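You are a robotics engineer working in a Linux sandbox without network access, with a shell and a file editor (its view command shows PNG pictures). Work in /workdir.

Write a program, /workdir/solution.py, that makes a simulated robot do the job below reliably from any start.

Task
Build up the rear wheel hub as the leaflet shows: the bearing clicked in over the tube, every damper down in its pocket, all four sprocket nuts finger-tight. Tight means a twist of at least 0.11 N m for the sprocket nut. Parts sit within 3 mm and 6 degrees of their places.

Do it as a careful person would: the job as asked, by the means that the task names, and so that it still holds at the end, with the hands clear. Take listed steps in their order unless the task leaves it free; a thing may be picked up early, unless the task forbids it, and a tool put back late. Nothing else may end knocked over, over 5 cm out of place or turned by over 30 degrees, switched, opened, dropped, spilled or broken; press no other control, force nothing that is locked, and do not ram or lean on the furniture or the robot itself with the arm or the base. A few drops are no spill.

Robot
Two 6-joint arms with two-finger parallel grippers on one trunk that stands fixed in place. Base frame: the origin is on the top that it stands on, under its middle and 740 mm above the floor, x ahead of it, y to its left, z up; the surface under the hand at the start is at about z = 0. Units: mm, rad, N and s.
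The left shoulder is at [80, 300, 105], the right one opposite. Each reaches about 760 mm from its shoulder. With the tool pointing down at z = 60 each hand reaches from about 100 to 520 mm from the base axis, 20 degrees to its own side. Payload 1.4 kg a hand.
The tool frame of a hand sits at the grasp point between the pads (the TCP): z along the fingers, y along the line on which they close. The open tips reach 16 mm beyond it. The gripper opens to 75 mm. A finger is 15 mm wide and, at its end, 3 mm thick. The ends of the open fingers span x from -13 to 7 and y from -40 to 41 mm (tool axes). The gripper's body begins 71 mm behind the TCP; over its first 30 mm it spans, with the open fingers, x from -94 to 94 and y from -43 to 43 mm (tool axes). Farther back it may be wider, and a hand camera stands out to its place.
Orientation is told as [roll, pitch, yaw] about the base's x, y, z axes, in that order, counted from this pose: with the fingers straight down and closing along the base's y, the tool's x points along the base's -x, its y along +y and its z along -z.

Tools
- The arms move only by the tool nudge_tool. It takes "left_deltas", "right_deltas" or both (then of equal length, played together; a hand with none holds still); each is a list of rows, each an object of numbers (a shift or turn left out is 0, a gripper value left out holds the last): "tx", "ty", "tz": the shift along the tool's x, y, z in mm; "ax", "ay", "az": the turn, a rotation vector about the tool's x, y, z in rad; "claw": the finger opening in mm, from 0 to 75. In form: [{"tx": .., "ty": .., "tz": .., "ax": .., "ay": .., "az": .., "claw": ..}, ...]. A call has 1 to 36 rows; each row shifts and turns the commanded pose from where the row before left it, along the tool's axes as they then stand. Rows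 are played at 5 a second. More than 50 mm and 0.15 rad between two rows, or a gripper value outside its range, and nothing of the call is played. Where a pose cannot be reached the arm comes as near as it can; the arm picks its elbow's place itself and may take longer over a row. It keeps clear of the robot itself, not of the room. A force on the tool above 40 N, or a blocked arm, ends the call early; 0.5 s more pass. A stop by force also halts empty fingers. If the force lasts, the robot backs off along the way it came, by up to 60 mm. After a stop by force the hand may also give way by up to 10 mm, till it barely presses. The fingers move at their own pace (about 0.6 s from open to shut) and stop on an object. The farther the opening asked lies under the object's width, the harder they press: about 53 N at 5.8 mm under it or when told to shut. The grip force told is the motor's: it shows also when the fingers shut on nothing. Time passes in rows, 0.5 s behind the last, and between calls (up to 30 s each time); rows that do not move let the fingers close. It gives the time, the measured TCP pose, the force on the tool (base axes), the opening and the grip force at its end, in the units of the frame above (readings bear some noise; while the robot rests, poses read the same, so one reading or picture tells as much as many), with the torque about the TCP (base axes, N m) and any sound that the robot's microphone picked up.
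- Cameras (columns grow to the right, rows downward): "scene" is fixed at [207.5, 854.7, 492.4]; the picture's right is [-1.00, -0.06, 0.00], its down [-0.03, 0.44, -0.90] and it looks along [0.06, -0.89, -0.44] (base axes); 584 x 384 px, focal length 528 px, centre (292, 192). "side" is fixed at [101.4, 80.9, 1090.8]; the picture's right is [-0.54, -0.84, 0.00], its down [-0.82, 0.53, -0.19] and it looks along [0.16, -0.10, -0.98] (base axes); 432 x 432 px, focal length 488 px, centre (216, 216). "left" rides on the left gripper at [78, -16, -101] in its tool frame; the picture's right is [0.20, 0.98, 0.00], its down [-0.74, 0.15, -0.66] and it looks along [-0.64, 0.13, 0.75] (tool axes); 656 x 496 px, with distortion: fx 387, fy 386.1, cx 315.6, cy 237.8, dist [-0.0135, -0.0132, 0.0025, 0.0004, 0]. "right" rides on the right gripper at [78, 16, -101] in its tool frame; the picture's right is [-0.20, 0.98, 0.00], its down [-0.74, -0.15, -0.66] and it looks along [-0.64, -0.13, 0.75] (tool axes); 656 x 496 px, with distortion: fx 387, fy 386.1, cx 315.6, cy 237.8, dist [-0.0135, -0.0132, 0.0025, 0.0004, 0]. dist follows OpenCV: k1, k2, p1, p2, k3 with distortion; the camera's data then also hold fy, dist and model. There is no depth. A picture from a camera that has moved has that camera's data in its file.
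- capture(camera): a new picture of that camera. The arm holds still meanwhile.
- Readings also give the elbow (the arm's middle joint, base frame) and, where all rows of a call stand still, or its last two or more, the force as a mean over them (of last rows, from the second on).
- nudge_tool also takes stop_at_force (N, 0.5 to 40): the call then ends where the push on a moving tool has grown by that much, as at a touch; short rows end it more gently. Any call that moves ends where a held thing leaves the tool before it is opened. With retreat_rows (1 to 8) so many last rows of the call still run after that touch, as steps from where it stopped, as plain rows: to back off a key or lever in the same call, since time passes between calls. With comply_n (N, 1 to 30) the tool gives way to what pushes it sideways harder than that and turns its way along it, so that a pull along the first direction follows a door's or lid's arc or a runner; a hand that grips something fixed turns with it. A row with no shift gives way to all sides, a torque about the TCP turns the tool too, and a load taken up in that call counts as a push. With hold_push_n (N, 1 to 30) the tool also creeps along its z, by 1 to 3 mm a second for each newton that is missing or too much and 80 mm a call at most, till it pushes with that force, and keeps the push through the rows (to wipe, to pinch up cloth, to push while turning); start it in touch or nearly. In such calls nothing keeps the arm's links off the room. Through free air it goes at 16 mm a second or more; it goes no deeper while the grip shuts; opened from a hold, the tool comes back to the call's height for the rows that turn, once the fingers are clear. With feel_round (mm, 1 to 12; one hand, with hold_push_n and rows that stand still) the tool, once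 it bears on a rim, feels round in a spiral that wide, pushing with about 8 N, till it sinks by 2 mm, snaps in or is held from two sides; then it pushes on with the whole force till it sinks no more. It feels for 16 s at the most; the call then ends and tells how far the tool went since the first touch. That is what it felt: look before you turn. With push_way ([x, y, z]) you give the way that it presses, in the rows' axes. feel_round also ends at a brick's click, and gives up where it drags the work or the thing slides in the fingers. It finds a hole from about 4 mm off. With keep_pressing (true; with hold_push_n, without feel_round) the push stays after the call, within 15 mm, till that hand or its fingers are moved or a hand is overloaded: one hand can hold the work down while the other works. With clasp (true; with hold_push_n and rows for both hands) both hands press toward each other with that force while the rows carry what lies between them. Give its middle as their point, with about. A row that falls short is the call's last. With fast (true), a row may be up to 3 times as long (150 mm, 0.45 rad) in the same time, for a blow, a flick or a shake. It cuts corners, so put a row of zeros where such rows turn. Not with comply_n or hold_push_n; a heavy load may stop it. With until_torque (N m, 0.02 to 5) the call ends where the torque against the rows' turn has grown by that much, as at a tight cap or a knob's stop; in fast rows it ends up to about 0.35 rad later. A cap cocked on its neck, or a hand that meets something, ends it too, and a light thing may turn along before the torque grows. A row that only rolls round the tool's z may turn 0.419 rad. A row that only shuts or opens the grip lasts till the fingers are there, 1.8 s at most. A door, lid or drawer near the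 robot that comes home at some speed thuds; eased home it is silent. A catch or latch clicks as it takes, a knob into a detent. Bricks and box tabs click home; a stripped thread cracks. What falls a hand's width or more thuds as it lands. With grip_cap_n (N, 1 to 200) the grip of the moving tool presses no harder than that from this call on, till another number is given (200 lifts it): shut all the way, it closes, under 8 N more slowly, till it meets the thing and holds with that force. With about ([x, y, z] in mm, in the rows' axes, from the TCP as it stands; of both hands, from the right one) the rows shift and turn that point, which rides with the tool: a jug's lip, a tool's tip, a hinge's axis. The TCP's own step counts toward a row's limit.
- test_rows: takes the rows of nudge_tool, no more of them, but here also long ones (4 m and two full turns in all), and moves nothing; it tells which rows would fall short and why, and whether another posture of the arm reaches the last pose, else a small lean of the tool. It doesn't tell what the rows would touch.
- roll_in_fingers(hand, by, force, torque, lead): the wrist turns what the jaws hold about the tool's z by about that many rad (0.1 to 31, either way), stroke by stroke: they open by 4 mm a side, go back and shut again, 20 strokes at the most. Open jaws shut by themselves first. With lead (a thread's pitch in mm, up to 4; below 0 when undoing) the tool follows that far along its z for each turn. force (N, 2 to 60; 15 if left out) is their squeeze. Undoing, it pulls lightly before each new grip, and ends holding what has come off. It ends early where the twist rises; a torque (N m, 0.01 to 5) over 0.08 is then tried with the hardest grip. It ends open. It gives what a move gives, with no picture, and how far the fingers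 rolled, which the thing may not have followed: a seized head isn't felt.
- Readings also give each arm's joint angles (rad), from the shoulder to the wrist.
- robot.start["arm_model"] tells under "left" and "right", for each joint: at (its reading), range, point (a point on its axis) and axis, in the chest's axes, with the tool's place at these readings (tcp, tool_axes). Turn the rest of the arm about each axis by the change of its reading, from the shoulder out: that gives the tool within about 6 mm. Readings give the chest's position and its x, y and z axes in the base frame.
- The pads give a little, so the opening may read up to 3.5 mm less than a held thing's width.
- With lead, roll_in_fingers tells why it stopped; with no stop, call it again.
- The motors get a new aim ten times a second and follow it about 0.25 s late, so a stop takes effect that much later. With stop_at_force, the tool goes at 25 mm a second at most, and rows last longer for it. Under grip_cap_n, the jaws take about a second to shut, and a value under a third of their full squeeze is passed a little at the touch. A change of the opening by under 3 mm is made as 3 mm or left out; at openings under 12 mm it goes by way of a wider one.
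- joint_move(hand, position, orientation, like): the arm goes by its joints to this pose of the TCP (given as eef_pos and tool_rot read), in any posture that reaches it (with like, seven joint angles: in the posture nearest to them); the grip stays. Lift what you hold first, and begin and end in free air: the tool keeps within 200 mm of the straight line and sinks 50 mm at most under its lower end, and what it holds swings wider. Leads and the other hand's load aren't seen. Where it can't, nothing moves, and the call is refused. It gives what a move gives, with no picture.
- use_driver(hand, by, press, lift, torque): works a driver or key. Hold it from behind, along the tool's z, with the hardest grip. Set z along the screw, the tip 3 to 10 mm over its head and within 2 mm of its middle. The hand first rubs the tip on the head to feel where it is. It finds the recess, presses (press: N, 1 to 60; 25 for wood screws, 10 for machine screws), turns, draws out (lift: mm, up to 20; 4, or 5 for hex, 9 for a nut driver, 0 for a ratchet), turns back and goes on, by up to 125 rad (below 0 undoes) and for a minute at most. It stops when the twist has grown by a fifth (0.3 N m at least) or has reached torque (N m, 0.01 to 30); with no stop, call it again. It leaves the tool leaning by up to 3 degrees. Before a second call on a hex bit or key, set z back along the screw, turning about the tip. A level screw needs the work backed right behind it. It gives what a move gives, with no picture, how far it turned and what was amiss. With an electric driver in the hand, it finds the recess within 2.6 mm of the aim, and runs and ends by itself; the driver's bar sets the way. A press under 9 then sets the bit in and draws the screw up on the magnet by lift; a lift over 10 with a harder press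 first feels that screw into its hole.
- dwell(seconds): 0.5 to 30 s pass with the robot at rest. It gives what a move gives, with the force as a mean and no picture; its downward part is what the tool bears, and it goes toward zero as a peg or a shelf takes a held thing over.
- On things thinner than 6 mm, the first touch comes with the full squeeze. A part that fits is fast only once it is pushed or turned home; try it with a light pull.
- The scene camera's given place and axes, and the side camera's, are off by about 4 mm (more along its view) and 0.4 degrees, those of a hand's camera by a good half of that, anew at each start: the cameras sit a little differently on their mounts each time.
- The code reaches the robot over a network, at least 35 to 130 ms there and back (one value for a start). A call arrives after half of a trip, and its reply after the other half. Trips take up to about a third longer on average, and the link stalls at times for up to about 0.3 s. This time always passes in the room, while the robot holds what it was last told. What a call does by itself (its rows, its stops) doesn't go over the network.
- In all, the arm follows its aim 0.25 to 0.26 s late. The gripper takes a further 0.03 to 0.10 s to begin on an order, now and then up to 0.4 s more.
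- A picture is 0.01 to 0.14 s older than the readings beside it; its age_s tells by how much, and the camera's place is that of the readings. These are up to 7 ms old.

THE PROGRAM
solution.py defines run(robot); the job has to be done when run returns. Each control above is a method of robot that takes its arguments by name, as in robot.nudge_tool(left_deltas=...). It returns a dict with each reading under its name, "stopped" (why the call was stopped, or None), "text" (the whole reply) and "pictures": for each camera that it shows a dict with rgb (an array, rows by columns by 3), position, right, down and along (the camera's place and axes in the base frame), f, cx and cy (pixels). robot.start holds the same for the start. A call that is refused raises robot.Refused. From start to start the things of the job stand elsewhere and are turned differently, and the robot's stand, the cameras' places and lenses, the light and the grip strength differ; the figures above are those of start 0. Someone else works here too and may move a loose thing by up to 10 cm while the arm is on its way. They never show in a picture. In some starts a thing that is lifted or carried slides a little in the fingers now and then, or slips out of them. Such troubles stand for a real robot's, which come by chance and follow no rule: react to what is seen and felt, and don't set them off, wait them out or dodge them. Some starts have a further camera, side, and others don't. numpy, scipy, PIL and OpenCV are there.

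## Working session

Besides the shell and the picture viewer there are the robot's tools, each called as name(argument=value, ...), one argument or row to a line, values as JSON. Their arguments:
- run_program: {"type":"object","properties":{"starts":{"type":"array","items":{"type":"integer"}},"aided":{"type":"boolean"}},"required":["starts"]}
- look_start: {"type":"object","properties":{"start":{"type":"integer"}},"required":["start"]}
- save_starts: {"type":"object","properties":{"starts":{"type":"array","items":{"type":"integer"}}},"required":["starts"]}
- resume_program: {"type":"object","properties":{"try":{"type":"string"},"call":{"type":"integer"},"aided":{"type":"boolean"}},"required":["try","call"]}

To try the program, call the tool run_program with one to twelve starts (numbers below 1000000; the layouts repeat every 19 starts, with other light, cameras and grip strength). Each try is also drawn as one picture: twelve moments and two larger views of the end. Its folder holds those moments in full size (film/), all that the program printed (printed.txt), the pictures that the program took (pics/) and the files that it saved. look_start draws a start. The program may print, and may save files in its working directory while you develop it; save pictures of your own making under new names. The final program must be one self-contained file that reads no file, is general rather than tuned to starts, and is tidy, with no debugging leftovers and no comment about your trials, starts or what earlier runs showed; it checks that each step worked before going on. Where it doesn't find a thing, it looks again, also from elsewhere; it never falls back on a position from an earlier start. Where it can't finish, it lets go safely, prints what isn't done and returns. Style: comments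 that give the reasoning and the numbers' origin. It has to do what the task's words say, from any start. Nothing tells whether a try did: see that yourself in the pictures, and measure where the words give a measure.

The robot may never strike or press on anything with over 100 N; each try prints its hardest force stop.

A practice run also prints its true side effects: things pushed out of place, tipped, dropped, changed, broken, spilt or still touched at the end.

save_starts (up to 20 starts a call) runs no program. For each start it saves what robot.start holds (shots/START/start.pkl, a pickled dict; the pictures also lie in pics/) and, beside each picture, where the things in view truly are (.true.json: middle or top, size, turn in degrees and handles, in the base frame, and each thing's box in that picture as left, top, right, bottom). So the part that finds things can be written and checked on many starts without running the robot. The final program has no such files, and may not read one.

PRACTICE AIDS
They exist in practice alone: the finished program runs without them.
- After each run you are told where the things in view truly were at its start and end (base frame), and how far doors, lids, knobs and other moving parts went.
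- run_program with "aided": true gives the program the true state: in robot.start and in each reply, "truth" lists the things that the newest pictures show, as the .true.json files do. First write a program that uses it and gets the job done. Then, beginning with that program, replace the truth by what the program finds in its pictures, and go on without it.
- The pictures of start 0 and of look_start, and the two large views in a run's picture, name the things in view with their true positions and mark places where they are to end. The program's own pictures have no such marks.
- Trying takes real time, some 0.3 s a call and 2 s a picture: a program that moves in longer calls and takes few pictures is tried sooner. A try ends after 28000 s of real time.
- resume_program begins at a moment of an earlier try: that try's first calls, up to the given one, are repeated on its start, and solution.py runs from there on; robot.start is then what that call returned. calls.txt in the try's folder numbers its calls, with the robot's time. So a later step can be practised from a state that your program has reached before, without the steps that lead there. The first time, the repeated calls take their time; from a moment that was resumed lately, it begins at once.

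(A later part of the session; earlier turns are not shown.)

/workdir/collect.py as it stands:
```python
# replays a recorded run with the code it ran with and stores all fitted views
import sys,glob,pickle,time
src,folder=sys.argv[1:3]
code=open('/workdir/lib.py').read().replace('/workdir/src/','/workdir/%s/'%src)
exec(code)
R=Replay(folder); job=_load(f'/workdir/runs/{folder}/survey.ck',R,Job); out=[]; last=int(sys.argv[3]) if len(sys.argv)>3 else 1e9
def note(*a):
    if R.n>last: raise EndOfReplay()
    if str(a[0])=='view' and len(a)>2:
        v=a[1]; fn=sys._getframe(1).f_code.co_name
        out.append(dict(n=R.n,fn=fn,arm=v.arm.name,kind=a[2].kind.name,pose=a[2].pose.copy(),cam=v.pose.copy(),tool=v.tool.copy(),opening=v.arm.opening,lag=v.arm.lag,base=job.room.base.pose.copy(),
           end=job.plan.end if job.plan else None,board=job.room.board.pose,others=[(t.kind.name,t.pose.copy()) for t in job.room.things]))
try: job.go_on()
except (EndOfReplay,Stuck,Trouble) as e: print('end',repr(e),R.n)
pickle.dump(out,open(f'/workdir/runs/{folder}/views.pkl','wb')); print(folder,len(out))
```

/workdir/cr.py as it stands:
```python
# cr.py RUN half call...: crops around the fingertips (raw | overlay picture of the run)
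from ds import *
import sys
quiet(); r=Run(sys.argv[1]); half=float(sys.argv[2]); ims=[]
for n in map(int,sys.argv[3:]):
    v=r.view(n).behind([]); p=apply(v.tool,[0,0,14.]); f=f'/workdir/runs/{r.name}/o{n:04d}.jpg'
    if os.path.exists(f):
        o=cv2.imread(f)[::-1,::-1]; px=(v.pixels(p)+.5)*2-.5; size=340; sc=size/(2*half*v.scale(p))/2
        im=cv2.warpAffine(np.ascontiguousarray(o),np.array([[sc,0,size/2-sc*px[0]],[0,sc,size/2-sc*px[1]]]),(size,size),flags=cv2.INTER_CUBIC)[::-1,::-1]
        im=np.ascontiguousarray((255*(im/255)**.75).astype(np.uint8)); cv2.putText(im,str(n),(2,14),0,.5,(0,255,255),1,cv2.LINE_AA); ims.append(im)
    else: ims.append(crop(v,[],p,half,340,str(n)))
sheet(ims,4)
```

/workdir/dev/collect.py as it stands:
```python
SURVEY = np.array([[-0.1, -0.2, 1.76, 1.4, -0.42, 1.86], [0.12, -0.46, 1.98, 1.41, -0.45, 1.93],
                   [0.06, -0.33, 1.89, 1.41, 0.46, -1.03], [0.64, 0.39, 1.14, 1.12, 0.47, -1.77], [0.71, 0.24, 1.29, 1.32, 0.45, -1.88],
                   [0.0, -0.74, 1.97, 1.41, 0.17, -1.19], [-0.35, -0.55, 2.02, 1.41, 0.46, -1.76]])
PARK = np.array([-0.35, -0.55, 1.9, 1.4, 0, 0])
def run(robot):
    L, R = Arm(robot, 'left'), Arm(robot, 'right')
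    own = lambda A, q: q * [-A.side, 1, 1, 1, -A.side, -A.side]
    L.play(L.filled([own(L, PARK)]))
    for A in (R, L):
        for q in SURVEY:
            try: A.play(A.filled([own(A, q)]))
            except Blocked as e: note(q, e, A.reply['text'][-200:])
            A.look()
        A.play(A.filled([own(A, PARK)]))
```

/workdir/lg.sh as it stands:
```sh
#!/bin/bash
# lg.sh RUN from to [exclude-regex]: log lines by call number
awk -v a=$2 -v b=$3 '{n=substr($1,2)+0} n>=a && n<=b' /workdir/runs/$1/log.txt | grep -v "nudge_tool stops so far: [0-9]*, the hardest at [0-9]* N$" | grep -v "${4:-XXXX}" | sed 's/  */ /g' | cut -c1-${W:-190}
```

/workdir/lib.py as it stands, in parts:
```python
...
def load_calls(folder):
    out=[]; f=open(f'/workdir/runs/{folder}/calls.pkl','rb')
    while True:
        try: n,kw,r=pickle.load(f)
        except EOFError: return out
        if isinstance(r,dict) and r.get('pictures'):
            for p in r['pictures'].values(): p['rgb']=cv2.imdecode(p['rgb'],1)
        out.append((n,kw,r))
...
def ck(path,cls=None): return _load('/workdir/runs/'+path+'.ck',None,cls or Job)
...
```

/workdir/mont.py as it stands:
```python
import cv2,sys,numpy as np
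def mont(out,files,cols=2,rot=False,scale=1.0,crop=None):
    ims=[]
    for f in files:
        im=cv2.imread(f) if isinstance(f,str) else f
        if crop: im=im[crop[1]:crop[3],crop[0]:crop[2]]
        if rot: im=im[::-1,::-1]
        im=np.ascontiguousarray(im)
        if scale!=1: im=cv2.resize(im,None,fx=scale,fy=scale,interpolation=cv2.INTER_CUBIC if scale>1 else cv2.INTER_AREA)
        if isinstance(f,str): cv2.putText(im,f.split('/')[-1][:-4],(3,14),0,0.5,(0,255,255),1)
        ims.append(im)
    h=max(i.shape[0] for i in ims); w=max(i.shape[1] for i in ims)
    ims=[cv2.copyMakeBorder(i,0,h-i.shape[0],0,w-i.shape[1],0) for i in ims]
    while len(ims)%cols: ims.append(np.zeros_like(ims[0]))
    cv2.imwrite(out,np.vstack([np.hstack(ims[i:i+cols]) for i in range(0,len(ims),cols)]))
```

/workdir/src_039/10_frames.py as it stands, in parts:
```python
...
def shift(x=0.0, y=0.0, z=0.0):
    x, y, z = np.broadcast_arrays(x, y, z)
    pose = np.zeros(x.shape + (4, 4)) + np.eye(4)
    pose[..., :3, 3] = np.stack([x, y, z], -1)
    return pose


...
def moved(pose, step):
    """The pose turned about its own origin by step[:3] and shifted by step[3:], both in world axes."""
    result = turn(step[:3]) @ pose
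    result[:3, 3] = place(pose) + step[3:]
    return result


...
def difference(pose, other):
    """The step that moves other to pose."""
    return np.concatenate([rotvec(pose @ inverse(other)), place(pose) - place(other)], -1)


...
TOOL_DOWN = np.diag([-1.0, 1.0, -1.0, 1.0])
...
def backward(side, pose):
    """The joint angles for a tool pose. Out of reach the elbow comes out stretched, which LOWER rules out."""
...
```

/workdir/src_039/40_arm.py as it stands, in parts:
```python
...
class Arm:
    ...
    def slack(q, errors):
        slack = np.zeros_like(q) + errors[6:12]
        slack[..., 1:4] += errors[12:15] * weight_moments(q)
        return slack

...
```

```bash
cd /workdir && W=170 ./lg.sh 039_start119 554 575 "at \[\|test_rows\|held nut" | head -50; python3 cr.py 039_start119 75 554 556 558 560 562 566 572 574
```

```text
[554 1786s] base wheel 0.68 116 [-0.8 -0.24 -0.06 -0.47 -0.37 1.81]
[554 1786s] stands [-0.33 -1.22 -1.89 0.66 -0.17 -4.41] lag 4.53 [0.6, 2.4, 9.2]
[556 1800s] base wheel 0.75 52 [ 0.03 -0.43 0.15 1.84 3.4 0.31]
[556 1800s] turned [-1.42 -0.19 -3.71] lag 3.65
[558 1807s] base wheel 0.24 18 [-0.1 0. -0.11 -0.35 4.58 0.91]
[558 1807s] base wheel 0.62 47 [-0.28 0.27 0.03 2.82 4.63 3.5 ]
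[558 1807s] pulled [-2.3 -0.83 -1.44] lag -1.5
[560 1830s] base wheel 0.69 118 [-1.04 -0.18 0.17 -2.08 0.3 0.62]
[560 1830s] by ray -0.37
[560 1830s] stands [-0.17 -1.03 -5.79 3.3 -1.72 0. ] lag 7.68 [-2.7, 0.7, 18.1]
[562 1844s] base wheel 0.7 120 [-0.9 -0.06 0.13 -2.63 1.02 0.55]
[562 1844s] by ray -0.32
[562 1844s] stands [-1.15 -2.66 -7.81 3.65 -1.8 0. ] lag 7.54 [-2.1, 1.3, 17.2]
[564 1858s] base wheel 0.31 53 [ 0.83 1.61 0.71 -3.77 2.41 -0.14]
[564 1858s] base wheel 0.69 118 [-0.87 -0.13 0.23 -3.62 2.24 0.98]
[564 1858s] by ray -0.15
[564 1858s] stands [-1.41 -3.15 -7.98 3.76 -1.9 0. ] lag 7.9 [-0.3, 0.8, 12.7]
[566 1874s] base wheel 0.22 37 [ 0.51 -0.01 0.05 -2.8 3.41 -1.12]
[566 1874s] base wheel 0.7 120 [-0.92 -0.12 0.13 -4.14 3.13 0.71]
[566 1874s] by ray -0.24
[566 1874s] stands [-1.31 -3.54 -8.92 3.77 -1.87 0. ] lag 7.4 [1.0, 0.0, 16.1]
[568 1889s] base wheel 0.21 34 [ 0.25 0.05 0.18 -2.86 -0.09 0.19]
[568 1889s] base wheel 0.71 122 [-0.91 -0.03 0.31 -4.91 4.83 0.79]
[568 1889s] by ray -0.08
[568 1889s] stands [-1.76 -3.21 -9.08 3.62 -1.89 -0. ] lag 7.76 [0.3, 1.3, 13.6]
[570 1906s] base wheel 0.19 31 [-0.56 -0.54 0.22 -2.68 0.99 -0.59]
[570 1906s] base wheel 0.71 122 [-0.9 -0.01 0.04 -6.04 5.07 0.92]
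[570 1906s] by ray -0.25
[570 1906s] stands [-1.98 -4.07 -8.79 3.82 -2.07 0. ] lag 7.75 [2.7, 0.3, 13.7]
[572 1922s] base wheel 0.14 22 [-0.32 -0.23 0.28 -1.98 1.94 -0.35]
[572 1922s] base wheel 0.7 123 [-0.91 0.23 -1.13 -7.84 5.19 0.97]
[572 1922s] by ray -0.3
[572 1922s] stands [-2.63 -4.46 -7.76 3.76 -2.09 0. ] lag 7.67 [2.8, -0.3, 14.2]
[574 1935s] base wheel 0.13 20 [-0.32 -0.83 0.77 -1.91 1.69 -0.47]
[574 1935s] base wheel 0.19 32 [-0.07 -1.31 -0.16 -7.3 4.21 -0.34]
[574 1935s] TROUBLE the wheel isn't where it was
```

View /workdir/v/a.png

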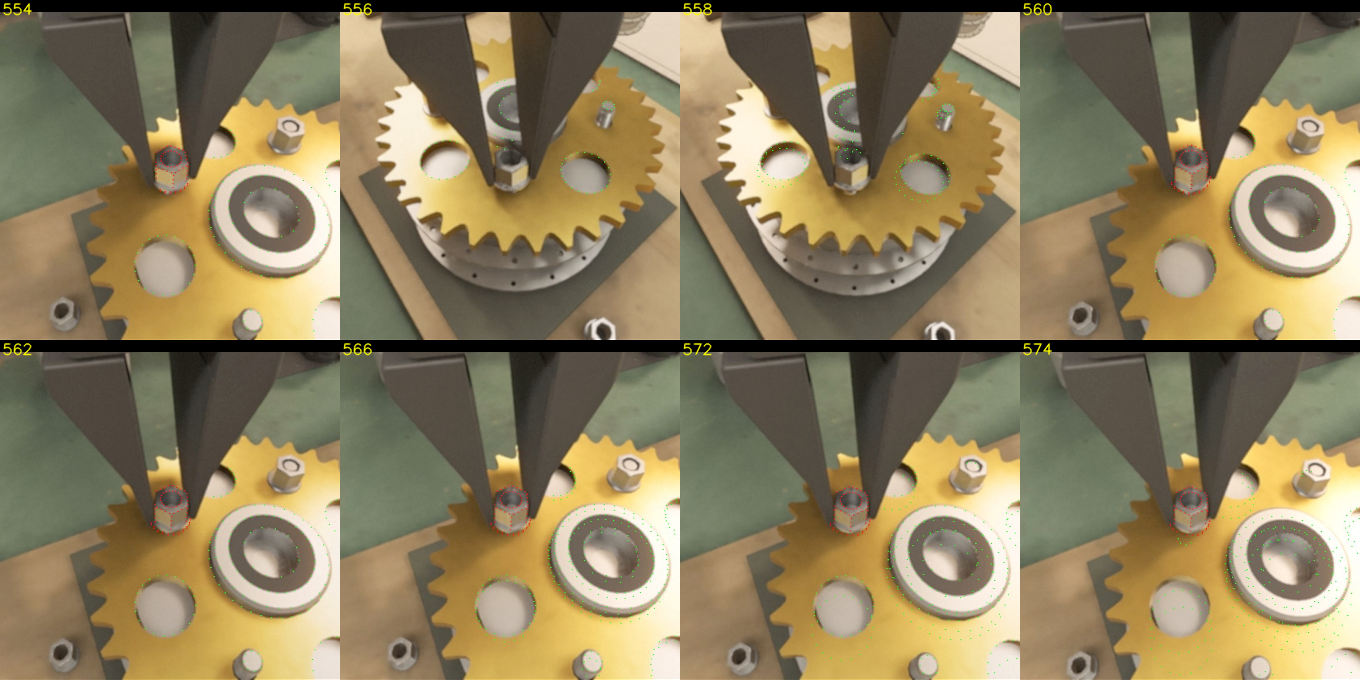

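```bash
cd /workdir && python3 cr.py 039_start128 75 516 518 521 524; cp v/a.png v/b.png;  W=260 ./lg.sh 039_start128 524 540 "at \[" | head -30; W=170 ./lg.sh 039_start121 540 560 "at \[\|test_rows\|held nut" | head -30
```

```text
[524 1988s] base wheel 0.16 27 [-0. -0.03 -0.14 2.72 -0.43 -0.53]
[524 1988s] base wheel 0.46 76 [-0.07 0.02 1.05 4.37 0.68 1.39]
[524 1988s] TROUBLE the wheel isn't where it was
[525 1992s] > nudge_tool right hand out of reach, approached as far as the arm can: row 1 (row 1: the arm can't take that pose from this posture; short by 0.0 mm and 0.07 rad)
[525 1992s] TROUBLE the right hand can't get there
[531 2002s] seek ['wheel'] left [221. 72. 263.] [('wheel', array([316., 54., 89.]), 0)]
[536 2011s] base wheel 0.78 119 [-0.13 0.12 0.09 -0.91 -1.42 0.06]
[536 2011s] nut depth 5.47 guess 5.52 0.78 0.83 27.1 -0.05
[537 2012s] > nudge_tool right hand out of reach, approached as far as the arm can: row 1 (row 1: joint 4 at its end (1 is at the shoulder); short by 7.0 mm and 0.052 rad)
[537 2012s] TROUBLE the right hand can't get there
[538 2013s] > nudge_tool right hand out of reach, approached as far as the arm can: row 2 (row 2: joint 4 at its end (1 is at the shoulder); short by 8.0 mm and 0.0 rad)
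[538 2013s] TROUBLE the right hand can't get there
[539 2014s] > nudge_tool right hand out of reach, approached as far as the arm can: row 2 (row 2: joint 4 at its end (1 is at the shoulder); short by 8.0 mm and 0.0 rad)
[539 2014s] TROUBLE the right hand can't get there
[540 2015s] > nudge_tool right hand out of reach, approached as far as the arm can: row 2 (row 2: joint 4 at its end (1 is at the shoulder); short by 8.0 mm and 0.0 rad)
[540 2015s] TROUBLE the right hand can't get there
[541 2410s] base wheel 0.65 84 [ 0.02 -0.14 -1.03 0.41 -0.63 0.86]
[541 2410s] tighten 0.07 free 0.02 along 1.24 15.6
[543 2419s] base wheel 0.65 80 [ 0.03 -0.14 0.63 0.54 -1.75 0.83]
[543 2419s] tighten -0.12 free 0.02 along -0.42 15.4
[545 2427s] base wheel 0.65 82 [ 0.03 -0.17 1.02 -0.06 -1.45 0.76]
[545 2427s] tighten 0.06 free 0.02 along -0.82 15.4
[546 2429s] base wheel 0.66 83 [ 0.03 -0.15 1.04 -0.08 -1.44 0.77]
[546 2429s] nut depth 12.62 guess 12.47 0.82 0.85 15.4 0.06
[548 2441s] > nudge_tool stopped in row 3 (right hand): the torque grew by the amount asked; the commanded pose is now the measured one
[549 2443s] base wheel 0.83 61 [-0.01 -0.03 -0.94 -0.37 -1.58 1.06]
[551 2449s] base wheel 0.81 61 [-0.05 -0.02 -2.29 -0.07 -0.99 1.25]
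[551 2449s] tighten 0.22 free 0.02 along 1.36 12.2
[553 2455s] base wheel 0.79 50 [-0.05 0.01 -2.51 -0.16 -0.74 1.05]
[553 2455s] tighten 0.42 free 0.02 along 1.58 12.2
[554 2457s] base wheel 0.47 31 [ 0. 0.01 -1.41 -0.26 -1.01 0.44]
[554 2457s] base wheel 0.43 29 [ 0.02 -0.03 -0.76 -0.27 -1.31 0.01]
[554 2457s] TROUBLE the wheel isn't where it was
```

View /workdir/v/b.png

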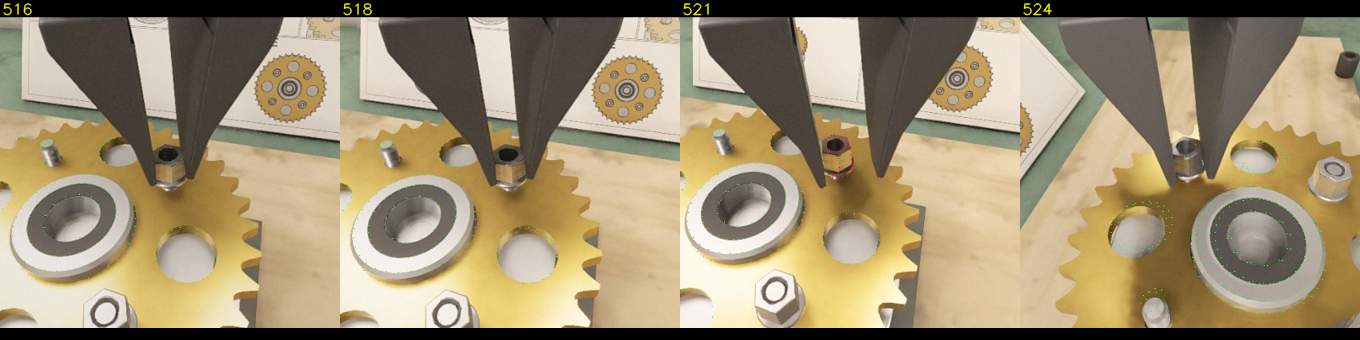

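```bash
cd /workdir && sed -n 75,149p src/10_frames.py; cat > t37.py <<'E'
from lib import *
import sys,re
C=load_calls(sys.argv[1]); a,b=map(int,sys.argv[2:4]); name='right'
def told(r):
    T=shift(*r[name+'_eef_pos']); T[:3,:3]=Rotation.from_euler('xyz',r[name+'_tool_rot']).as_matrix()@TOOL_DOWN[:3,:3]; return T
cmd=None
for n in range(a,b+1):
    k,kw,r=C[n]
    if k!='nudge_tool' or name+'_deltas' not in kw: continue
    if cmd is None: cmd=told(r); continue
    rows=kw[name+'_deltas']; m=re.search(r'as far as the arm can: row (\d+)',r['text']); N=int(m[1]) if m else len(rows)
    for row in rows[:N]: cmd=cmd@moved(np.eye(4),np.array([row[x] for x in ('ax','ay','az','tx','ty','tz')]))
    print(n,len(rows),N,'cmd-meas',difference(cmd,told(r))*[57,57,57,1,1,1],'q',np.array(r[name+'_joint angles']),'qcmd',backward(-1,cmd), (re.search(r'short by[^)]*',r['text']) or [''])[0])
E
python3 t37.py 039_start128 519 549; python3 - <<'E'
from lib import *
C=load_calls('039_start128'); print(C[537][2]['text'][:600])
E
```

```text
    return np.concatenate([rotvec(pose @ inverse(other)), place(pose) - place(other)], -1)


def unit(vectors):
    return vectors / (np.linalg.norm(vectors, axis=-1, keepdims=True) + 1e-12)


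def tilt_of(pose):
    return np.arccos(np.clip(pose[..., 2, 2], -1, 1))


def yaw_of(pose):
    return np.arctan2(pose[..., 1, 0] - pose[..., 0, 1], pose[..., 0, 0] + pose[..., 1, 1])


def wrap(angle, period=2 * np.pi):
    return (angle + period / 2) % period - period / 2


# ---------------------------------------------------------------- kinematics
# Lengths and limits are those of robot.start["arm_model"]. Six angles serve both arms:
# base yaw, shoulder, elbow, wrist pitch, wrist sway (0 = straight) and roll.

UPPER_ARM, FOREARM, FOREARM_BEND, WRIST_LINK = 264.0, 252.24, 0.2402, 74.1
SHOULDER_OUT, WRIST_TO_TCP = 20.0, np.array([44.0, 0.0, 166.2])
LOWER = np.array([-2.58, -1.535, 0.42, -1.535, -1.535, -2.059])  # the elbow is kept from stretching out
UPPER = np.array([2.58, 2.059, 3.054, 1.535, 1.535, 2.059])
TOOL_DOWN = np.diag([-1.0, 1.0, -1.0, 1.0])


def arm_base(side):
    return np.array([60.0, 300.0 * side, 105.0])


def arm_points(side, q):
    """The shoulder, the elbow, the wrist's pitch joint and the wrist's middle."""
    upper, fore, wrist = q[..., 1], q[..., 1] + q[..., 2] - FOREARM_BEND, q[..., 1:4].sum(-1)
    angles = np.stack([0 * upper + np.pi / 2, upper, fore, wrist], -1)
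    lengths = np.array([SHOULDER_OUT, UPPER_ARM, FOREARM, WRIST_LINK])
    out, up = np.cumsum(lengths * np.sin(angles), -1), np.cumsum(lengths * np.cos(angles), -1)
    return arm_base(side) + np.stack([out * np.cos(q[..., :1]), out * np.sin(q[..., :1]), up], -1)


def forward(side, q):
    pose = turn(Z, q[..., 0]) @ turn(Y, q[..., 1:4].sum(-1) - np.pi) @ turn(X, q[..., 4]) @ turn(Z, q[..., 5])
    pose = pose @ TOOL_DOWN
    pose[..., :3, 3] = arm_points(side, q)[..., 3, :] + pose[..., :3, :3] @ WRIST_TO_TCP
    return pose


def backward(side, pose):
    """The joint angles for a tool pose. Out of reach the elbow comes out stretched, which LOWER rules out."""
    wrist = place(pose) - pose[..., :3, :3] @ WRIST_TO_TCP - arm_base(side)
    yaw = np.arctan2(wrist[..., 1], wrist[..., 0])
    rest = turn(Z, -yaw) @ pose @ TOOL_DOWN
    sway = -np.arcsin(np.clip(rest[..., 1, 2], -1, 1))
    pitch = np.arctan2(rest[..., 0, 2], rest[..., 2, 2]) + np.pi
    roll = np.arctan2(rest[..., 1, 0], rest[..., 1, 1])
    out = np.hypot(wrist[..., 0], wrist[..., 1]) - SHOULDER_OUT - WRIST_LINK * np.sin(pitch)
    up = wrist[..., 2] - WRIST_LINK * np.cos(pitch)
    bend = np.arccos(np.clip((out ** 2 + up ** 2 - UPPER_ARM ** 2 - FOREARM ** 2) / (2 * UPPER_ARM * FOREARM), -1, 1))
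    shoulder = np.arctan2(out, up) - np.arctan2(FOREARM * np.sin(bend), UPPER_ARM + FOREARM * np.cos(bend))
    elbow = bend + FOREARM_BEND
    return np.stack([yaw, shoulder, elbow, pitch - shoulder - elbow, sway, roll], -1)


def lifted(q, angle):
    """The arm swung up about its shoulder. That works where the wrist's limit keeps a level hand from rising."""
    return np.maximum(q - angle * np.eye(6)[1], [-9, -1.0, -9, -9, -9, -9])


def joint_room(q):
    """How far the nearest joint is from its limit, in rad; below zero the pose can't be reached."""
    return np.minimum(q - LOWER, UPPER - q).min(-1)

520 2 2 cmd-meas [ 1.17 -1.27  0.11  5.2   7.   -0.1 ] q [0.86 0.62 0.   0.97 1.35 1.59 0.4 ] qcmd [ 0.86  0.62  0.96  1.32 -0.02 -0.4 ] 
522 11 11 cmd-meas [-1.58  1.68  1.36 -6.41 -6.4  -2.43] q [ 0.91  0.59  0.    1.01  1.44  1.41 -2.  ] qcmd [0.91 0.6  1.01 1.48 0.16 2.02] 
523 12 12 cmd-meas [-2.2   0.21  0.37 -0.96 -7.08 -2.9 ] q [0.83 0.58 0.   1.04 1.44 1.64 2.01] qcmd [ 0.83  0.59  1.03  1.47 -0.09 -2.  ] 
525 2 1 cmd-meas [-2.55  0.32  0.54 -2.26 -8.18 -2.9 ] q [0.83 0.58 0.   1.04 1.44 1.64 2.01] qcmd [ 0.83  0.59  1.03  1.47 -0.09 -2.  ] short by 0.0 mm and 0.07 rad
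526 4 4 cmd-meas [-2.27  0.35  0.51  5.49  6.68  0.66] q [0.83 0.48 0.   1.09 1.45 1.64 2.  ] qcmd [ 0.84  0.57  0.94  1.54 -0.09 -2.  ] 
528 14 14 cmd-meas [-2.   -0.03  0.58 10.34  8.4  14.79] q [-0.46 -0.55  0.    1.9   1.41  1.54 -0.1 ] qcmd [-0.33 -0.52  1.82  1.44 -0.04  0.01] 
535 22 22 cmd-meas [-6.23  3.56  0.41 -6.84 -8.83 -6.44] q [ 0.92  0.63  0.    0.84  1.43  1.41 -1.43] qcmd [0.92 0.76 0.61 1.65 0.15 1.44] 
537 2 1 cmd-meas [ -8.88   6.15   0.38 -11.86 -16.76  -7.86] q [ 0.91  0.62  0.    0.88  1.43  1.41 -1.43] qcmd [0.92 0.8  0.58 1.74 0.16 1.44] short by 7.0 mm and 0.052 rad
538 4 2 cmd-meas [ -9.29   6.19   0.46  -9.44 -15.15   0.27] q [ 0.91  0.61  0.    0.88  1.44  1.4  -1.43] qcmd [0.91 0.95 0.24 1.93 0.16 1.44] short by 8.0 mm and 0.0 rad
539 4 2 cmd-meas [ -9.66   6.52   0.61  -8.23 -13.45   8.2 ] q [ 0.91  0.59  0.    0.89  1.44  1.4  -1.43] qcmd [0.91 0.93 0.24 1.95 0.16 1.44] short by 8.0 mm and 0.0 rad
540 4 2 cmd-meas [ -9.87   6.7    0.72  -6.32 -11.44  16.83] q [ 0.9   0.58  0.    0.89  1.44  1.4  -1.43] qcmd [0.9  0.91 0.24 1.97 0.16 1.45] short by 8.0 mm and 0.0 rad
541 4 1 cmd-meas [-10.03   6.76   0.75  -5.61 -11.83  21.79] q [ 0.9   0.58  0.    0.89  1.44  1.4  -1.44] qcmd [0.9  0.9  0.24 1.98 0.15 1.45] short by 4.0 mm and 0.0 rad
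542 4 1 cmd-meas [-10.01   7.1    0.65  -3.21 -10.52  25.26] q [ 0.91  0.57  0.    0.89  1.44  1.41 -1.43] qcmd [0.9  0.89 0.24 1.99 0.15 1.45] short by 4.0 mm and 0.0 rad
543 4 2 cmd-meas [-10.46   7.18   0.74  -1.01  -8.11  33.28] q [ 0.9   0.56  0.    0.9   1.44  1.41 -1.44] qcmd [0.9  0.88 0.24 2.   0.15 1.46] short by 8.0 mm and 0.0 rad
544 4 1 cmd-meas [-10.75   7.45   0.81  -1.01  -8.8   37.25] q [ 0.9   0.56  0.    0.89  1.44  1.41 -1.44] qcmd [0.9  0.87 0.24 2.01 0.15 1.46] short by 4.0 mm and 0.0 rad
545 4 2 cmd-meas [-10.96   7.62   0.86   1.88  -5.98  45.27] q [ 0.9   0.54  0.    0.9   1.44  1.41 -1.44] qcmd [0.89 0.85 0.24 2.03 0.15 1.46] short by 8.0 mm and 0.0 rad
546 4 2 cmd-meas [-11.06   7.66   0.83   5.57  -1.76  54.2 ] q [ 0.9   0.52  0.    0.92  1.44  1.41 -1.44] qcmd [0.89 0.84 0.24 2.04 0.15 1.46] short by 9.0 mm and 0.0 rad
547 4 2 cmd-meas [-11.52   8.06   0.82   7.26  -2.64  62.82] q [ 0.9   0.51  0.    0.92  1.44  1.4  -1.44] qcmd [0.89 0.82 0.24 2.06 0.15 1.47] short by 8.0 mm and 0.0 rad
548 4 2 cmd-meas [-11.94   8.25   0.81   9.34  -1.41  70.75] q [ 0.9   0.5   0.    0.92  1.45  1.41 -1.44] qcmd [0.88 0.81 0.24 2.07 0.15 1.47] short by 8.0 mm and 0.0 rad
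549 4 1 cmd-meas [-11.94   8.41   0.93  11.24   0.8   74.71] q [ 0.89  0.49  0.    0.92  1.45  1.41 -1.44] qcmd [0.88 0.8  0.24 2.08 0.15 1.47] short by 5.0 mm and 0.0 rad
time_s: 787.1
left_eef_pos: [206.5, 352.6, 203.2]
left_tool_rot: [0.0, -0.393, 0.358]
left_contact_force: [0.8, 0.6, -0.4]
left_ft_torque: [0.01, -0.02, 0.01]
left_gripper_width: 74.9
left_gripper_force: 0.0
left_joint angles: [-0.342, -0.562, 0.0, 1.906, 1.405, 1.578, 0.014]
left_elbow: [-54.0, 259.0, 327.9]
right_eef_pos: [352.7, 53.9, 157.5]
right_tool_rot: [-0.193, -0.19, 2.381]
right_contact_force: [1.9, 3.5, -0.3]
right_ft_torque: [0.55, -0.48, -0.02]
right_gripper_width: 27.1
right_gripper_force: 0.1
right_joint angles: [0.913, 0.62, 0.0, 0.876, 1.433, 1.405, -1.429]
right_elbow: [166.1
```

```bash
cd /workdir && cat > t37.py <<'E'
from lib import *
import sys,re
C=load_calls(sys.argv[1]); a,b=map(int,sys.argv[2:4]); name='right'
def told(r):
    T=shift(*r[name+'_eef_pos']); T[:3,:3]=Rotation.from_euler('xyz',r[name+'_tool_rot']).as_matrix()@TOOL_DOWN[:3,:3]; return T
np.set_printoptions(precision=3)
prev=None
for n in range(a,b+1):
    k,kw,r=C[n]
    if k!='nudge_tool' or name+'_deltas' not in kw: continue
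    rows=kw[name+'_deltas']
    if prev is not None:
        cmd=prev; qs=[]
        for row in rows: cmd=cmd@moved(np.eye(4),np.array([row[x] for x in ('ax','ay','az','tx','ty','tz')])); qs.append(backward(-1,cmd))
        print(n,len(rows),'from',backward(-1,prev),'first',qs[0],'last',qs[-1],'\n     got',backward(-1,told(r)),difference(told(r),prev)*[57,57,57,1,1,1],np.array(r[name+'_ft_torque']),np.array(r[name+'_contact_force']),(re.search(r'row \d+:[^)]*\)?[^)]*',r['text']) or [''])[0])
    prev=told(r)
print([(j['range']) for j in C[0][2]['arm_model']['right']['joints']] if 'joints' in C[0][2]['arm_model']['right'] else C[0][2]['arm_model']['right'])
E
python3 t37.py 039_start128 519 542
```

```text
520 2 from [ 0.861  0.625  0.957  1.318 -0.02  -0.398] first [ 0.861  0.625  0.957  1.318 -0.02  -0.398] last [ 0.861  0.625  0.957  1.318 -0.02  -0.398] 
     got [ 0.858  0.618  0.967  1.346 -0.016 -0.397] [-1.173  1.268 -0.11  -5.2   -7.     0.1  ] [0.02 0.02 0.06] [-2.4 -2.  -1.7] 
522 11 from [ 0.858  0.618  0.967  1.346 -0.016 -0.397] first [ 0.849  0.602  1.     1.328 -0.014 -0.389] last [0.905 0.592 1.017 1.513 0.169 2.019] 
     got [0.908 0.596 1.009 1.443 0.156 1.993] [ -5.354 -16.629 137.806  21.3    16.8     0.   ] [ 0.81 -0.72  0.03] [-2.4 -1.8  0.4] 
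523 12 from [0.908 0.596 1.009 1.443 0.156 1.993] first [0.911 0.61  0.986 1.401 0.168 1.616] last [ 0.834  0.585  1.031  1.437 -0.094 -2.023] 
     got [ 0.833  0.581  1.036  1.444 -0.066 -2.007] [ -7.254 -16.94  124.795  -9.4     1.5     0.7  ] [-0.12  0.19  0.06] [ 7.2 10.   2.4] 
525 2 from [ 0.833  0.581  1.036  1.444 -0.066 -2.007] first [ 0.833  0.581  1.036  1.444 -0.066 -2.007] last [ 0.833  0.581  1.036  1.444 -0.066 -2.007] 
     got [ 0.831  0.582  1.036  1.438 -0.064 -2.008] [ 0.35  -0.102 -0.166  1.3    1.1    0.   ] [ 0.08 -0.04 -0.01] [-2.3 -2.1 -1.7] row 1: the arm can't take that pose from this posture; short by 0.0 mm and 0.07 rad)
right joints allow a turn about the tool's z of: [0.0, -0.524]
chest position: [-0.1, -0.1, 105.0]
chest axes: [[1.0, 0.0, 0.0], [0.0, 1.0, 0.0], [0.0, 0.0, 1.0]]
526 4 from [ 0.831  0.582  1.036  1.438 -0.064 -2.008] first [ 0.833  0.589  0.999  1.467 -0.064 -2.01 ] last [ 0.834  0.562  0.961  1.497 -0.064 -2.011] 
     got [ 0.827  0.482  1.096  1.444 -0.066 -2.003] [  1.251  -1.396   0.027  -9.7   -14.1    24.4  ] [ 0.05 -0.02 -0.03] [ 0.1 -0.6 -1.5] 
528 14 from [ 0.827  0.482  1.096  1.444 -0.066 -2.003] first [ 0.827  0.482  1.096  1.444 -0.066 -2.003] last [-0.458 -0.56   1.911  1.398  0.037  0.102] 
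     got [-0.457 -0.553  1.895  1.411  0.03   0.103] [ -21.488  -10.093   45.245 -132.5   -408.4     46.3  ] [ 0.   -0.01 -0.01] [0.5 0.  1.6] 
535 22 from [-0.457 -0.553  1.895  1.411  0.03   0.103] first [-0.363 -0.55   1.899  1.402 -0.001  0.014] last [0.912 0.634 0.834 1.521 0.167 1.431] 
     got [0.914 0.627 0.836 1.43  0.162 1.432] [-21.702  -5.783 150.896 156.7   428.3   -38.6  ] [ 0.58 -0.46 -0.05] [-5.2 -5.4 -6.4] 
537 2 from [0.914 0.627 0.836 1.43  0.162 1.432] first [0.909 0.665 0.803 1.524 0.174 1.435] last [0.906 0.673 0.822 1.514 0.18  1.439] 
     got [0.914 0.618 0.877 1.432 0.165 1.431] [-1.465  1.384 -0.011 -5.    -5.6   -8.5  ] [ 0.55 -0.48 -0.02] [ 1.9  3.5 -0.3] row 1: joint 4 at its end (1 is at the shoulder); short by 7.0 mm and 0.052 rad
538 4 from [0.914 0.618 0.877 1.432 0.165 1.431] first [0.912 0.626 0.838 1.463 0.165 1.433] last [0.91  0.601 0.795 1.496 0.166 1.435] 
     got [0.911 0.605 0.882 1.434 0.169 1.432] [ 0.4   -0.066 -0.065 -0.6   -2.     4.2  ] [ 0.56 -0.45  0.01] [ 1.   2.9 -0.6] row 2: joint 4 at its end (1 is at the shoulder); short by 8.0 mm and 0.0 rad
539 4 from [0.911 0.605 0.882 1.434 0.169 1.432] first [0.909 0.614 0.842 1.465 0.169 1.434] last [0.907 0.588 0.8   1.498 0.169 1.436] 
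     got [0.907 0.593 0.885 1.434 0.168 1.433] [ 0.364 -0.347 -0.156  0.6   -2.1    4.4  ] [ 0.58 -0.48 -0.02] [ 1.1  2.1 -0.8] row 2: joint 4 at its end (1 is at the shoulder); short by 8.0 mm and 0.0 rad
540 4 from [0.907 0.593 0.885 1.434 0.168 1.433] first [0.905 0.602 0.845 1.466 0.169 1.435] last [0.903 0.576 0.802 1.499 0.169 1.437] 
     got [0.904 0.582 0.888 1.437 0.168 1.434] [ 0.202 -0.193 -0.112 -0.1   -2.4    3.7  ] [ 0.57 -0.47 -0.02] [-1.4 -0.7 -4.1] row 2: joint 4 at its end (1 is at the shoulder); short by 8.0 mm and 0.0 rad
541 4 from [0.904 0.582 0.888 1.437 0.168 1.434] first [0.902 0.591 0.849 1.469 0.168 1.436] last [0.9   0.565 0.806 1.502 0.169 1.438] 
     got [0.904 0.582 0.884 1.438 0.169 1.434] [ 0.161 -0.075 -0.033  0.2    0.2    1.2  ] [ 0.55 -0.51  0.01] [-1.5 -0.6 -4.2] row 1: joint 4 at its end (1 is at the shoulder); short by 4.0 mm and 0.0 rad
542 4 from [0.904 0.582 0.884 1.438 0.169 1.434] first [0.902 0.59  0.845 1.47  0.169 1.436] last [0.9   0.565 0.801 1.503 0.169 1.438] 
     got [0.907 0.57  0.893 1.438 0.163 1.434] [-0.035 -0.361  0.07  -1.5   -1.5    2.7  ] [ 0.55 -0.45  0.03] [ 2.9  2.6 -1. ] row 1: joint 4 at its end (1 is at the shoulder); short by 4.0 mm and 0.0 rad
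{'at': [0.00332, 0.43337, 0.0, 1.27165, 1.4289, 1.56818, 0.00541], 'range': [[-2.58309, 3.01942], [-1.53589, 2.05949], [0.0, 0.0], [0.03491, 3.05433], [-1.53589, 1.53589], [0.03491, 3.10669], [-2.05949, 2.05949]], 'point': [[60.0, -300.0, -40.9], [80.0, -299.9, 0.0], [80.0, -299.9, 0.0], [190.9, -299.5, 239.6], [441.7, -298.7, 266.3], [481.8, -298.6, 192.6], [442.5, -298.7, 157.0]], 'axis': [[0.0, 0.0, 1.0], [-0.0033, 1.0, 0.0], [0.0, 0.0, 0.0], [-0.0033, 1.0, 0.0], [-0.0033, 1.0, 0.0], [-1.0, -0.0033, -0.0077], [0.0077, 0.0026, -1.0]], 'slides': [False, False, False, False, False, False, False], 'tcp': [399.5, -298.2, 25.7], 'tool_axes': [[-1.0, 0.0022, -0.0077], [0.0022, 1.0, 0.0026], [0.0077, 0.0026, -1.0]]}
```

```bash
cd /workdir && cat > t38.py <<'E'
from lib import *
import sys,re,glob,pickle
np.set_printoptions(precision=3)
def calls(folder):
    f=open(f'/workdir/runs/{folder}/calls.pkl','rb')
    while True:
        try: yield pickle.load(f)
        except EOFError: return
for d in sorted(glob.glob('/workdir/runs/03[89]_start*')):
    name=d.split('/')[-1]; job=ck(name+'/survey'); C=[(k,r) for k,kw,r in calls(name) if k=='nudge_tool' and isinstance(r,dict)]
    for a in job.arms:
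        Q=np.array([r[a.name+'_joint angles'] for k,r in C]); T=np.array([np.linalg.norm(r[a.name+'_ft_torque'][:2]) for k,r in C]); F=np.array([np.linalg.norm(r[a.name+'_contact_force']) for k,r in C])
        i=np.argsort(-Q[:,4])[:3]; sl=a.slack(np.array([0.5,0.5,1.1,1.45,0,0]),a.errors)
        print(name,a.name[0],'slack',sl,'limit4 %.3f'%(1.536-sl[3]),'max q4',Q[i,4],'T',T[i].round(1),'roll',Q[:,6].min(),Q[:,6].max())
E
python3 t38.py
```

```text
038_start77 r slack [ 0.01   0.001  0.009  0.011 -0.016 -0.029] limit4 1.525 max q4 [1.513 1.503 1.501] T [0.1 0.1 0.1] roll -2.028 1.995
038_start77 l slack [-0.008  0.011  0.006  0.021  0.047 -0.019] limit4 1.515 max q4 [1.475 1.456 1.45 ] T [0.  0.  0.1] roll -1.993 2.019
038_start80 r slack [ 0.024  0.004 -0.003 -0.042 -0.014 -0.013] limit4 1.578 max q4 [1.513 1.51  1.51 ] T [0.3 0.2 0. ] roll -2.009 2.014
038_start80 l slack [ 0.015  0.006  0.018  0.021 -0.007  0.038] limit4 1.515 max q4 [1.524 1.517 1.515] T [0.1 0.1 0. ] roll -1.925 1.878
038_start82 r slack [-0.013 -0.002  0.004  0.037 -0.037 -0.004] limit4 1.499 max q4 [1.503 1.457 1.438] T [0.  0.1 0. ] roll -2.007 1.916
038_start82 l slack [-0.025  0.005 -0.006 -0.063 -0.022  0.02 ] limit4 1.599 max q4 [1.477 1.466 1.463] T [0. 0. 0.] roll -1.941 1.927
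038_start83 r slack [-0.018  0.019 -0.002  0.063  0.054 -0.029] limit4 1.473 max q4 [1.515 1.515 1.513] T [0.2 0.2 0.1] roll -2.028 2.009
038_start83 l slack [-0.007  0.006  0.018 -0.026 -0.029 -0.012] limit4 1.562 max q4 [1.511 1.504 1.504] T [0.1 0.1 0.1] roll -2.012 2.011
038_start86 r slack [ 0.014 -0.001  0.015 -0.027 -0.017 -0.019] limit4 1.563 max q4 [1.461 1.442 1.431] T [0. 0. 0.] roll -1.927 1.88
038_start86 l slack [ 0.014  0.008  0.013  0.034 -0.039  0.115] limit4 1.502 max q4 [1.503 1.436 1.422] T [0.  0.  0.1] roll -2.025 2.018
038_start94 r slack [ 0.001  0.006  0.005 -0.036 -0.014 -0.002] limit4 1.572 max q4 [1.508 1.506 1.504] T [0.  0.1 0.1] roll -1.943 1.916
038_start94 l slack [-0.003  0.006  0.007 -0.068 -0.024 -0.02 ] limit4 1.604 max q4 [1.499 1.492 1.492] T [0.  0.2 0.1] roll -2.009 2.002
039_start119 r slack [ 0.023  0.01   0.015  0.016 -0.06   0.087] limit4 1.520 max q4 [1.513 1.503 1.499] T [0. 0. 0.] roll -1.936 1.936
039_start119 l slack [-0.008  0.01   0.01   0.004  0.012  0.034] limit4 1.532 max q4 [1.489 1.485 1.482] T [0. 0. 0.] roll -1.979 2.023
039_start120 r slack [-0.012  0.001  0.006  0.034 -0.039 -0.003] limit4 1.502 max q4 [1.52  1.518 1.517] T [0.3 0.1 0.1] roll -2.002 2.019
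039_start120 l slack [-0.025  0.003 -0.012 -0.06  -0.022  0.019] limit4 1.596 max q4 [1.504 1.501 1.496] T [0.  0.2 0.1] roll -2.004 2.014
039_start121 r slack [-0.017  0.018 -0.001  0.059  0.059 -0.032] limit4 1.477 max q4 [1.501 1.499 1.499] T [1.4 0.  0.1] roll -2.018 2.0
039_start121 l slack [-0.005  0.006  0.011 -0.017 -0.028 -0.009] limit4 1.553 max q4 [1.461 1.456 1.443] T [0.1 0.  0.1] roll -2.028 2.011
039_start124 r slack [ 0.014  0.001  0.011 -0.024 -0.017 -0.021] limit4 1.560 max q4 [1.41  1.408 1.407] T [0.  0.  0.1] roll -1.925 1.873
039_start124 l slack [ 0.016  0.009  0.01   0.038 -0.04   0.117] limit4 1.498 max q4 [1.424 1.417 1.412] T [0.1 0.  0. ] roll -2.018 2.009
039_start125 r slack [-0.003  0.003 -0.002  0.041 -0.012  0.026] limit4 1.495 max q4 [1.518 1.515 1.515] T [0.1 0.1 0.1] roll -2.021 2.007
039_start125 l slack [-0.02   0.003  0.006 -0.019  0.042  0.01 ] limit4 1.555 max q4 [1.491 1.475 1.468] T [0.  0.  0.1] roll -2.016 2.023
039_start126 r slack [ 0.023  0.002 -0.005 -0.049 -0.01  -0.024] limit4 1.585 max q4 [1.518 1.517 1.51 ] T [0.1 0.2 0. ] roll -1.922 1.876
039_start126 l slack [ 0.003  0.005  0.007  0.044  0.052 -0.101] limit4 1.492 max q4 [1.497 1.492 1.487] T [0.1 0.2 0. ] roll -1.995 2.026
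039_start128 r slack [-0.022  0.013  0.016  0.092 -0.03  -0.003] limit4 1.444 max q4 [1.447 1.445 1.445] T [0.6 0.7 0.1] roll -2.021 2.016
039_start128 l slack [-0.041  0.011  0.028 -0.082  0.054  0.002] limit4 1.618 max q4 [1.452 1.445 1.443] T [0. 0. 0.] roll -1.986 2.023
039_start129 r slack [ 0.008  0.012 -0.003  0.06   0.002 -0.047] limit4 1.476 max q4 [1.494 1.487 1.487] T [0.1 0.  0.2] roll -2.025 2.018
039_start129 l slack [-0.008  0.021  0.001  0.054  0.036  0.034] limit4 1.482 max q4 [1.426 1.417 1.415] T [0. 0. 0.] roll -1.927 1.876
039_start130 r slack [ 0.008  0.014  0.004 -0.006 -0.026  0.015] limit4 1.542 max q4 [1.463 1.457 1.429] T [0.  0.  0.1] roll -2.025 2.011
039_start130 l slack [ 0.004  0.012  0.     0.012 -0.025  0.012] limit4 1.524 max q4 [1.482 1.482 1.48 ] T [0.1 0.  0.1] roll -2.014 1.993
039_start132 r slack [-0.002  0.     0.002 -0.033 -0.009 -0.002] limit4 1.569 max q4 [1.531 1.52  1.518] T [0.1 0.2 0.2] roll -1.93 1.871
039_start132 l slack [-0.002  0.006 -0.    -0.061 -0.026 -0.021] limit4 1.597 max q4 [1.517 1.511 1.503] T [0.  0.1 0.3] roll -2.054 1.995
```

```bash
cd /workdir && W=250 ./lg.sh 039_start121 30 62 "at \[" | head -40; python3 t37.py 039_start121 36 52 | head -30
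```

```text
[32 59s] fingers 0.79
[32 130s] first sightings [('carrier', 'r', 0.86), ('hub', 'r', 0.86), ('hub', 'r', 0.86), ('carrier', 'r', 0.89), ('sprocket', 'l', 0.82), ('carrier', 'l', 0.8), ('sprocket', 'l', 0.8), ('hub', 'l', 0.8), ('hub', 'l', 0.8), ('sprocket', 'l', 0.82), 
[32 140s] sightings 32 misfit 0.9 2.6
[32 145s] sightings 32 misfit 1.3 2.9
[32 149s] sightings 32 misfit 1.6 3.4
[32 220s] [('stand', array([ 29., 0., 350.]), 0), ('hub', array([310., 9., 49.]), 0), ('carrier', array([277., 170., 33.]), 0), ('sprocket', array([391., 281., 29.]), 0), ('board', array([345., 9., 6.]), 0), ('mat', array([310., 9., 13.]), 0), ('bars
[32 220s] checkpoint survey
[32 237s] PLAN tube [ 177. -160. 9.] 90 right lean -54 cost 6.2 False [ 370. -140. 34.]
[33 261s] > test_rows right hand would fall short: row 19, 20 (row 19: the arm would meet the robot's body; short by 12.0 mm and 0.07 rad; no clear posture reaches the last pose from here; it does with the tool turned by [-0.157, 0.192, -0.105] rad a
[34 262s] > test_rows right hand would fall short: row 32, 33 (row 32: the arm would meet the robot's body; short by 8.0 mm and 0.087 rad; no clear posture reaches the last pose from here; it does with the tool turned by [-0.157, 0.192, -0.105] rad a
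[35 263s] > test_rows right hand would fall short: row 31, 32 (row 31: the arm would meet the robot's body; short by 13.0 mm and 0.087 rad; no clear posture reaches the last pose from here; it does with the tool turned by [-0.157, 0.192, -0.105] rad 
[36 264s] > test_rows right hand would fall short: row 31, 32 (row 31: the arm would meet the robot's body; short by 11.0 mm and 0.122 rad; no clear posture reaches the last pose from here; it does with the tool turned by [-0.157, 0.192, -0.105] rad 
[37 265s] > test_rows right hand would fall short: row 32, 33 (row 32: the arm would meet the robot's body; short by 12.0 mm and 0.07 rad; no clear posture reaches the last pose from here; it does with the tool turned by [-0.157, 0.192, -0.105] rad a
[38 265s] > test_rows right hand would fall short: row 19, 20 (row 19: the arm would meet the robot's body; short by 10.0 mm and 0.087 rad; no clear posture reaches the last pose from here; it does with the tool turned by [-0.157, 0.192, -0.105] rad 
[39 266s] > test_rows right hand would fall short: row 27, 28 (row 27: the arm would meet the robot's body; short by 9.0 mm and 0.07 rad; no clear posture reaches the last pose from here; it does with the tool turned by [-0.157, 0.192, -0.105] rad ab
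[39 266s] TROUBLE the right hand has no clear way
[39 269s] PLAN tube [ 177. -160. 9.] 89 right lean -66 cost 8.8 False [ 370. -140. 35.]
[42 283s] board 0.86 29 [-3.01 -1.11 -0. ]
[42 284s] see tube (111, 0.8, True, array([-0. , 0.13, -0.36, -0.22, -0.93, 1.34]), 'z', 10.239053206598575)
[47 289s] > nudge_tool stopped in row 3 (right hand): the force on the tool passed its limit at 59 N (the readings are from after the stop) (hand on the robot's body); the commanded pose is now the measured one
[47 289s] TROUBLE stopped in row 3 (right hand): the force on the tool passed its limit at 59 N (the readings are from after the stop) (hand on the robot's body); the commanded pose is now the measured one
[48 294s] PLAN tube [ 177. -161. 10.] 89 right lean 42 cost 6.35 False [ 370. -140. 34.]
[48 295s] TROUBLE the right hand has no clear way
[49 304s] PLAN tube [ 177. -161. 10.] 89 right lean 54 cost 8.25 False [ 370. -140. 35.]
[53 322s] board 0.66 21 [-9.94 0.34 -0.01]
[53 322s] see tube (80, 0.67, True, array([-0.01, -0.99, -0.28, -4.61, 1.96, 0.72]), 'z', 10.959944987658291)
[59 332s] took tube 17.0 [-0.31 0.23 0.04 -0.56 0.13 0.31]
[61 338s] held tube 0.62 72 0.64 [-0.22 -0.68 -0.31 -0.69 -0.46 -0.47] 17.0
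[61 339s] onward False inf [ 370. -140. 35.] 9
43 4 from [ 1.738 -0.461  2.547  1.044 -0.448  1.436] first [ 1.691 -0.449  2.582  0.979 -0.453  1.486] last [ 1.651 -0.438  2.613  0.922 -0.453  1.525] 
     got [ 1.641 -0.43   2.603  0.932 -0.435  1.538] [ -1.092   0.497  -0.222  12.8     1.1   -18.3  ] [-0.74  1.79 -0.31] [-4.2  1.3 16.7] 
44 1 from [ 1.641 -0.43   2.603  0.932 -0.435  1.538] first [ 1.639 -0.432  2.612  0.915 -0.451  1.54 ] last [ 1.639 -0.432  2.612  0.915 -0.451  1.54 ] 
     got [ 1.642 -0.429  2.606  0.93  -0.438  1.538] [-0.1   -0.173  0.009  0.3   -0.5   -0.5  ] [-0.97  2.34 -0.38] [-5.3  2.  22.2] 
45 1 from [ 1.642 -0.429  2.606  0.93  -0.438  1.538] first [ 1.64  -0.431  2.613  0.914 -0.452  1.54 ] last [ 1.64  -0.431  2.613  0.914 -0.452  1.54 ] 
     got [ 1.635 -0.439  2.615  0.925 -0.433  1.546] [ 0.098  0.287 -0.009  0.6   -1.6   -1.5  ] [-1.15  2.58 -0.44] [-9.   2.  24.5] 
46 1 from [ 1.635 -0.439  2.615  0.925 -0.433  1.546] first [ 1.637 -0.434  2.616  0.912 -0.451  1.543] last [ 1.637 -0.434  2.616  0.912 -0.451  1.543] 
     got [ 1.633 -0.436  2.613  0.927 -0.432  1.547] [-0.207 -0.004 -0.038  0.2   -0.1   -0.1  ] [-1.19  2.8  -0.33] [-6.4  1.7 25.7] 
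47 5 from [ 1.633 -0.436  2.613  0.927 -0.432  1.547] first [ 1.624 -0.43   2.627  0.903 -0.433  1.557] last [ 1.585 -0.402  2.681  0.806 -0.434  1.598] 
     got [ 1.62  -0.448  2.608  0.928 -0.399  1.564] [ 0.435  1.889  0.207 -2.5    1.4   -0.6  ] [-0.66  1.43 -0.29] [-0.7  2.3 12.9] 
48 5 from [ 1.62  -0.448  2.608  0.928 -0.399  1.564] first [ 1.634 -0.456  2.587  0.962 -0.399  1.548] last [ 1.678 -0.491  2.523  1.058 -0.398  1.502] 
     got [ 1.688 -0.486  2.533  1.055 -0.417  1.492] [ 0.851 -0.784  0.131 -8.    -0.5   24.3  ] [-0.01  0.08  0.04] [0.3 2.3 1.6] 
49 5 from [ 1.688 -0.486  2.533  1.055 -0.417  1.492] first [ 1.704 -0.49   2.511  1.087 -0.417  1.476] last [ 1.75  -0.513  2.443  1.178 -0.415  1.426] 
     got [ 1.747 -0.508  2.444  1.173 -0.414  1.428] [ 1.094  0.468  0.019 -9.4    0.9   24.3  ] [0.03 0.06 0.01] [0.4 2.8 1.1] 
51 36 from [ 1.747 -0.508  2.444  1.173 -0.414  1.428] first [ 1.747 -0.508  2.444  1.173 -0.414  1.428] last [ 1.496 -0.713  2.512  1.021 -0.687 -1.432] 
     got [ 1.495 -0.736  2.514  1.036 -0.684 -1.429] [-91.452 -27.777 145.692   3.4    -1.7    -6.5  ] [-0.04  0.02 -0.02] [0.  0.2 1.3] 
52 3 from [ 1.495 -0.736  2.514  1.036 -0.684 -1.429] first [ 1.492 -0.635  2.515  1.033 -0.683 -1.428] last [ 1.49  -0.534  2.517  1.031 -0.682 -1.428] 
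     got [ 1.488 -0.525  2.514  1.024 -0.678 -1.423] [-11.449   1.213  -0.071  -0.2    -4.4   -29.7  ] [-0.02  0.11  0.  ] [ 0.  -0.6  0.7] 
{'at': [0.00401, 0.43441, 0.0, 1.27077, 1.42838, 1.57027, 0.00314], 'range': [[-2.58309, 3.01942], [-1.53589, 2.05949], [0.0, 0.0], [0.03491, 3.05433], [-1.53589, 1.53589], [0.03491, 3.10669], [-2.05949, 2.05949]], 'point': [[60.0, -300.0, -40.9], [80.0, -299.9, 0.0], [80.0, -299.9, 0.0], [191.1, -299.4, 239.5], [442.0, -298.4, 266.1], [482.0, -298.3, 192.4], [442.8, -298.4, 156.8]], 'axis': [[0.0, 0.0, 1.0], [-0.004, 1.0, 0.0], [0.0, 0.0, 0.0], [-0.004, 1.0, 0.0], [-0.004, 1.0, 0.0], [-1.0, -0.004, -0.0079], [0.0079, 0.0006, -1.0]], 'slides': [False, False, False, False, False, False, False], 'tcp': [399.9, -298.4, 25.5], 'tool_axes': [[-1.0, -0.0008, -0.0079], [-0.0008, 1.0, 0.0006], [0.0079, 0.0006, -1.0]]}
```

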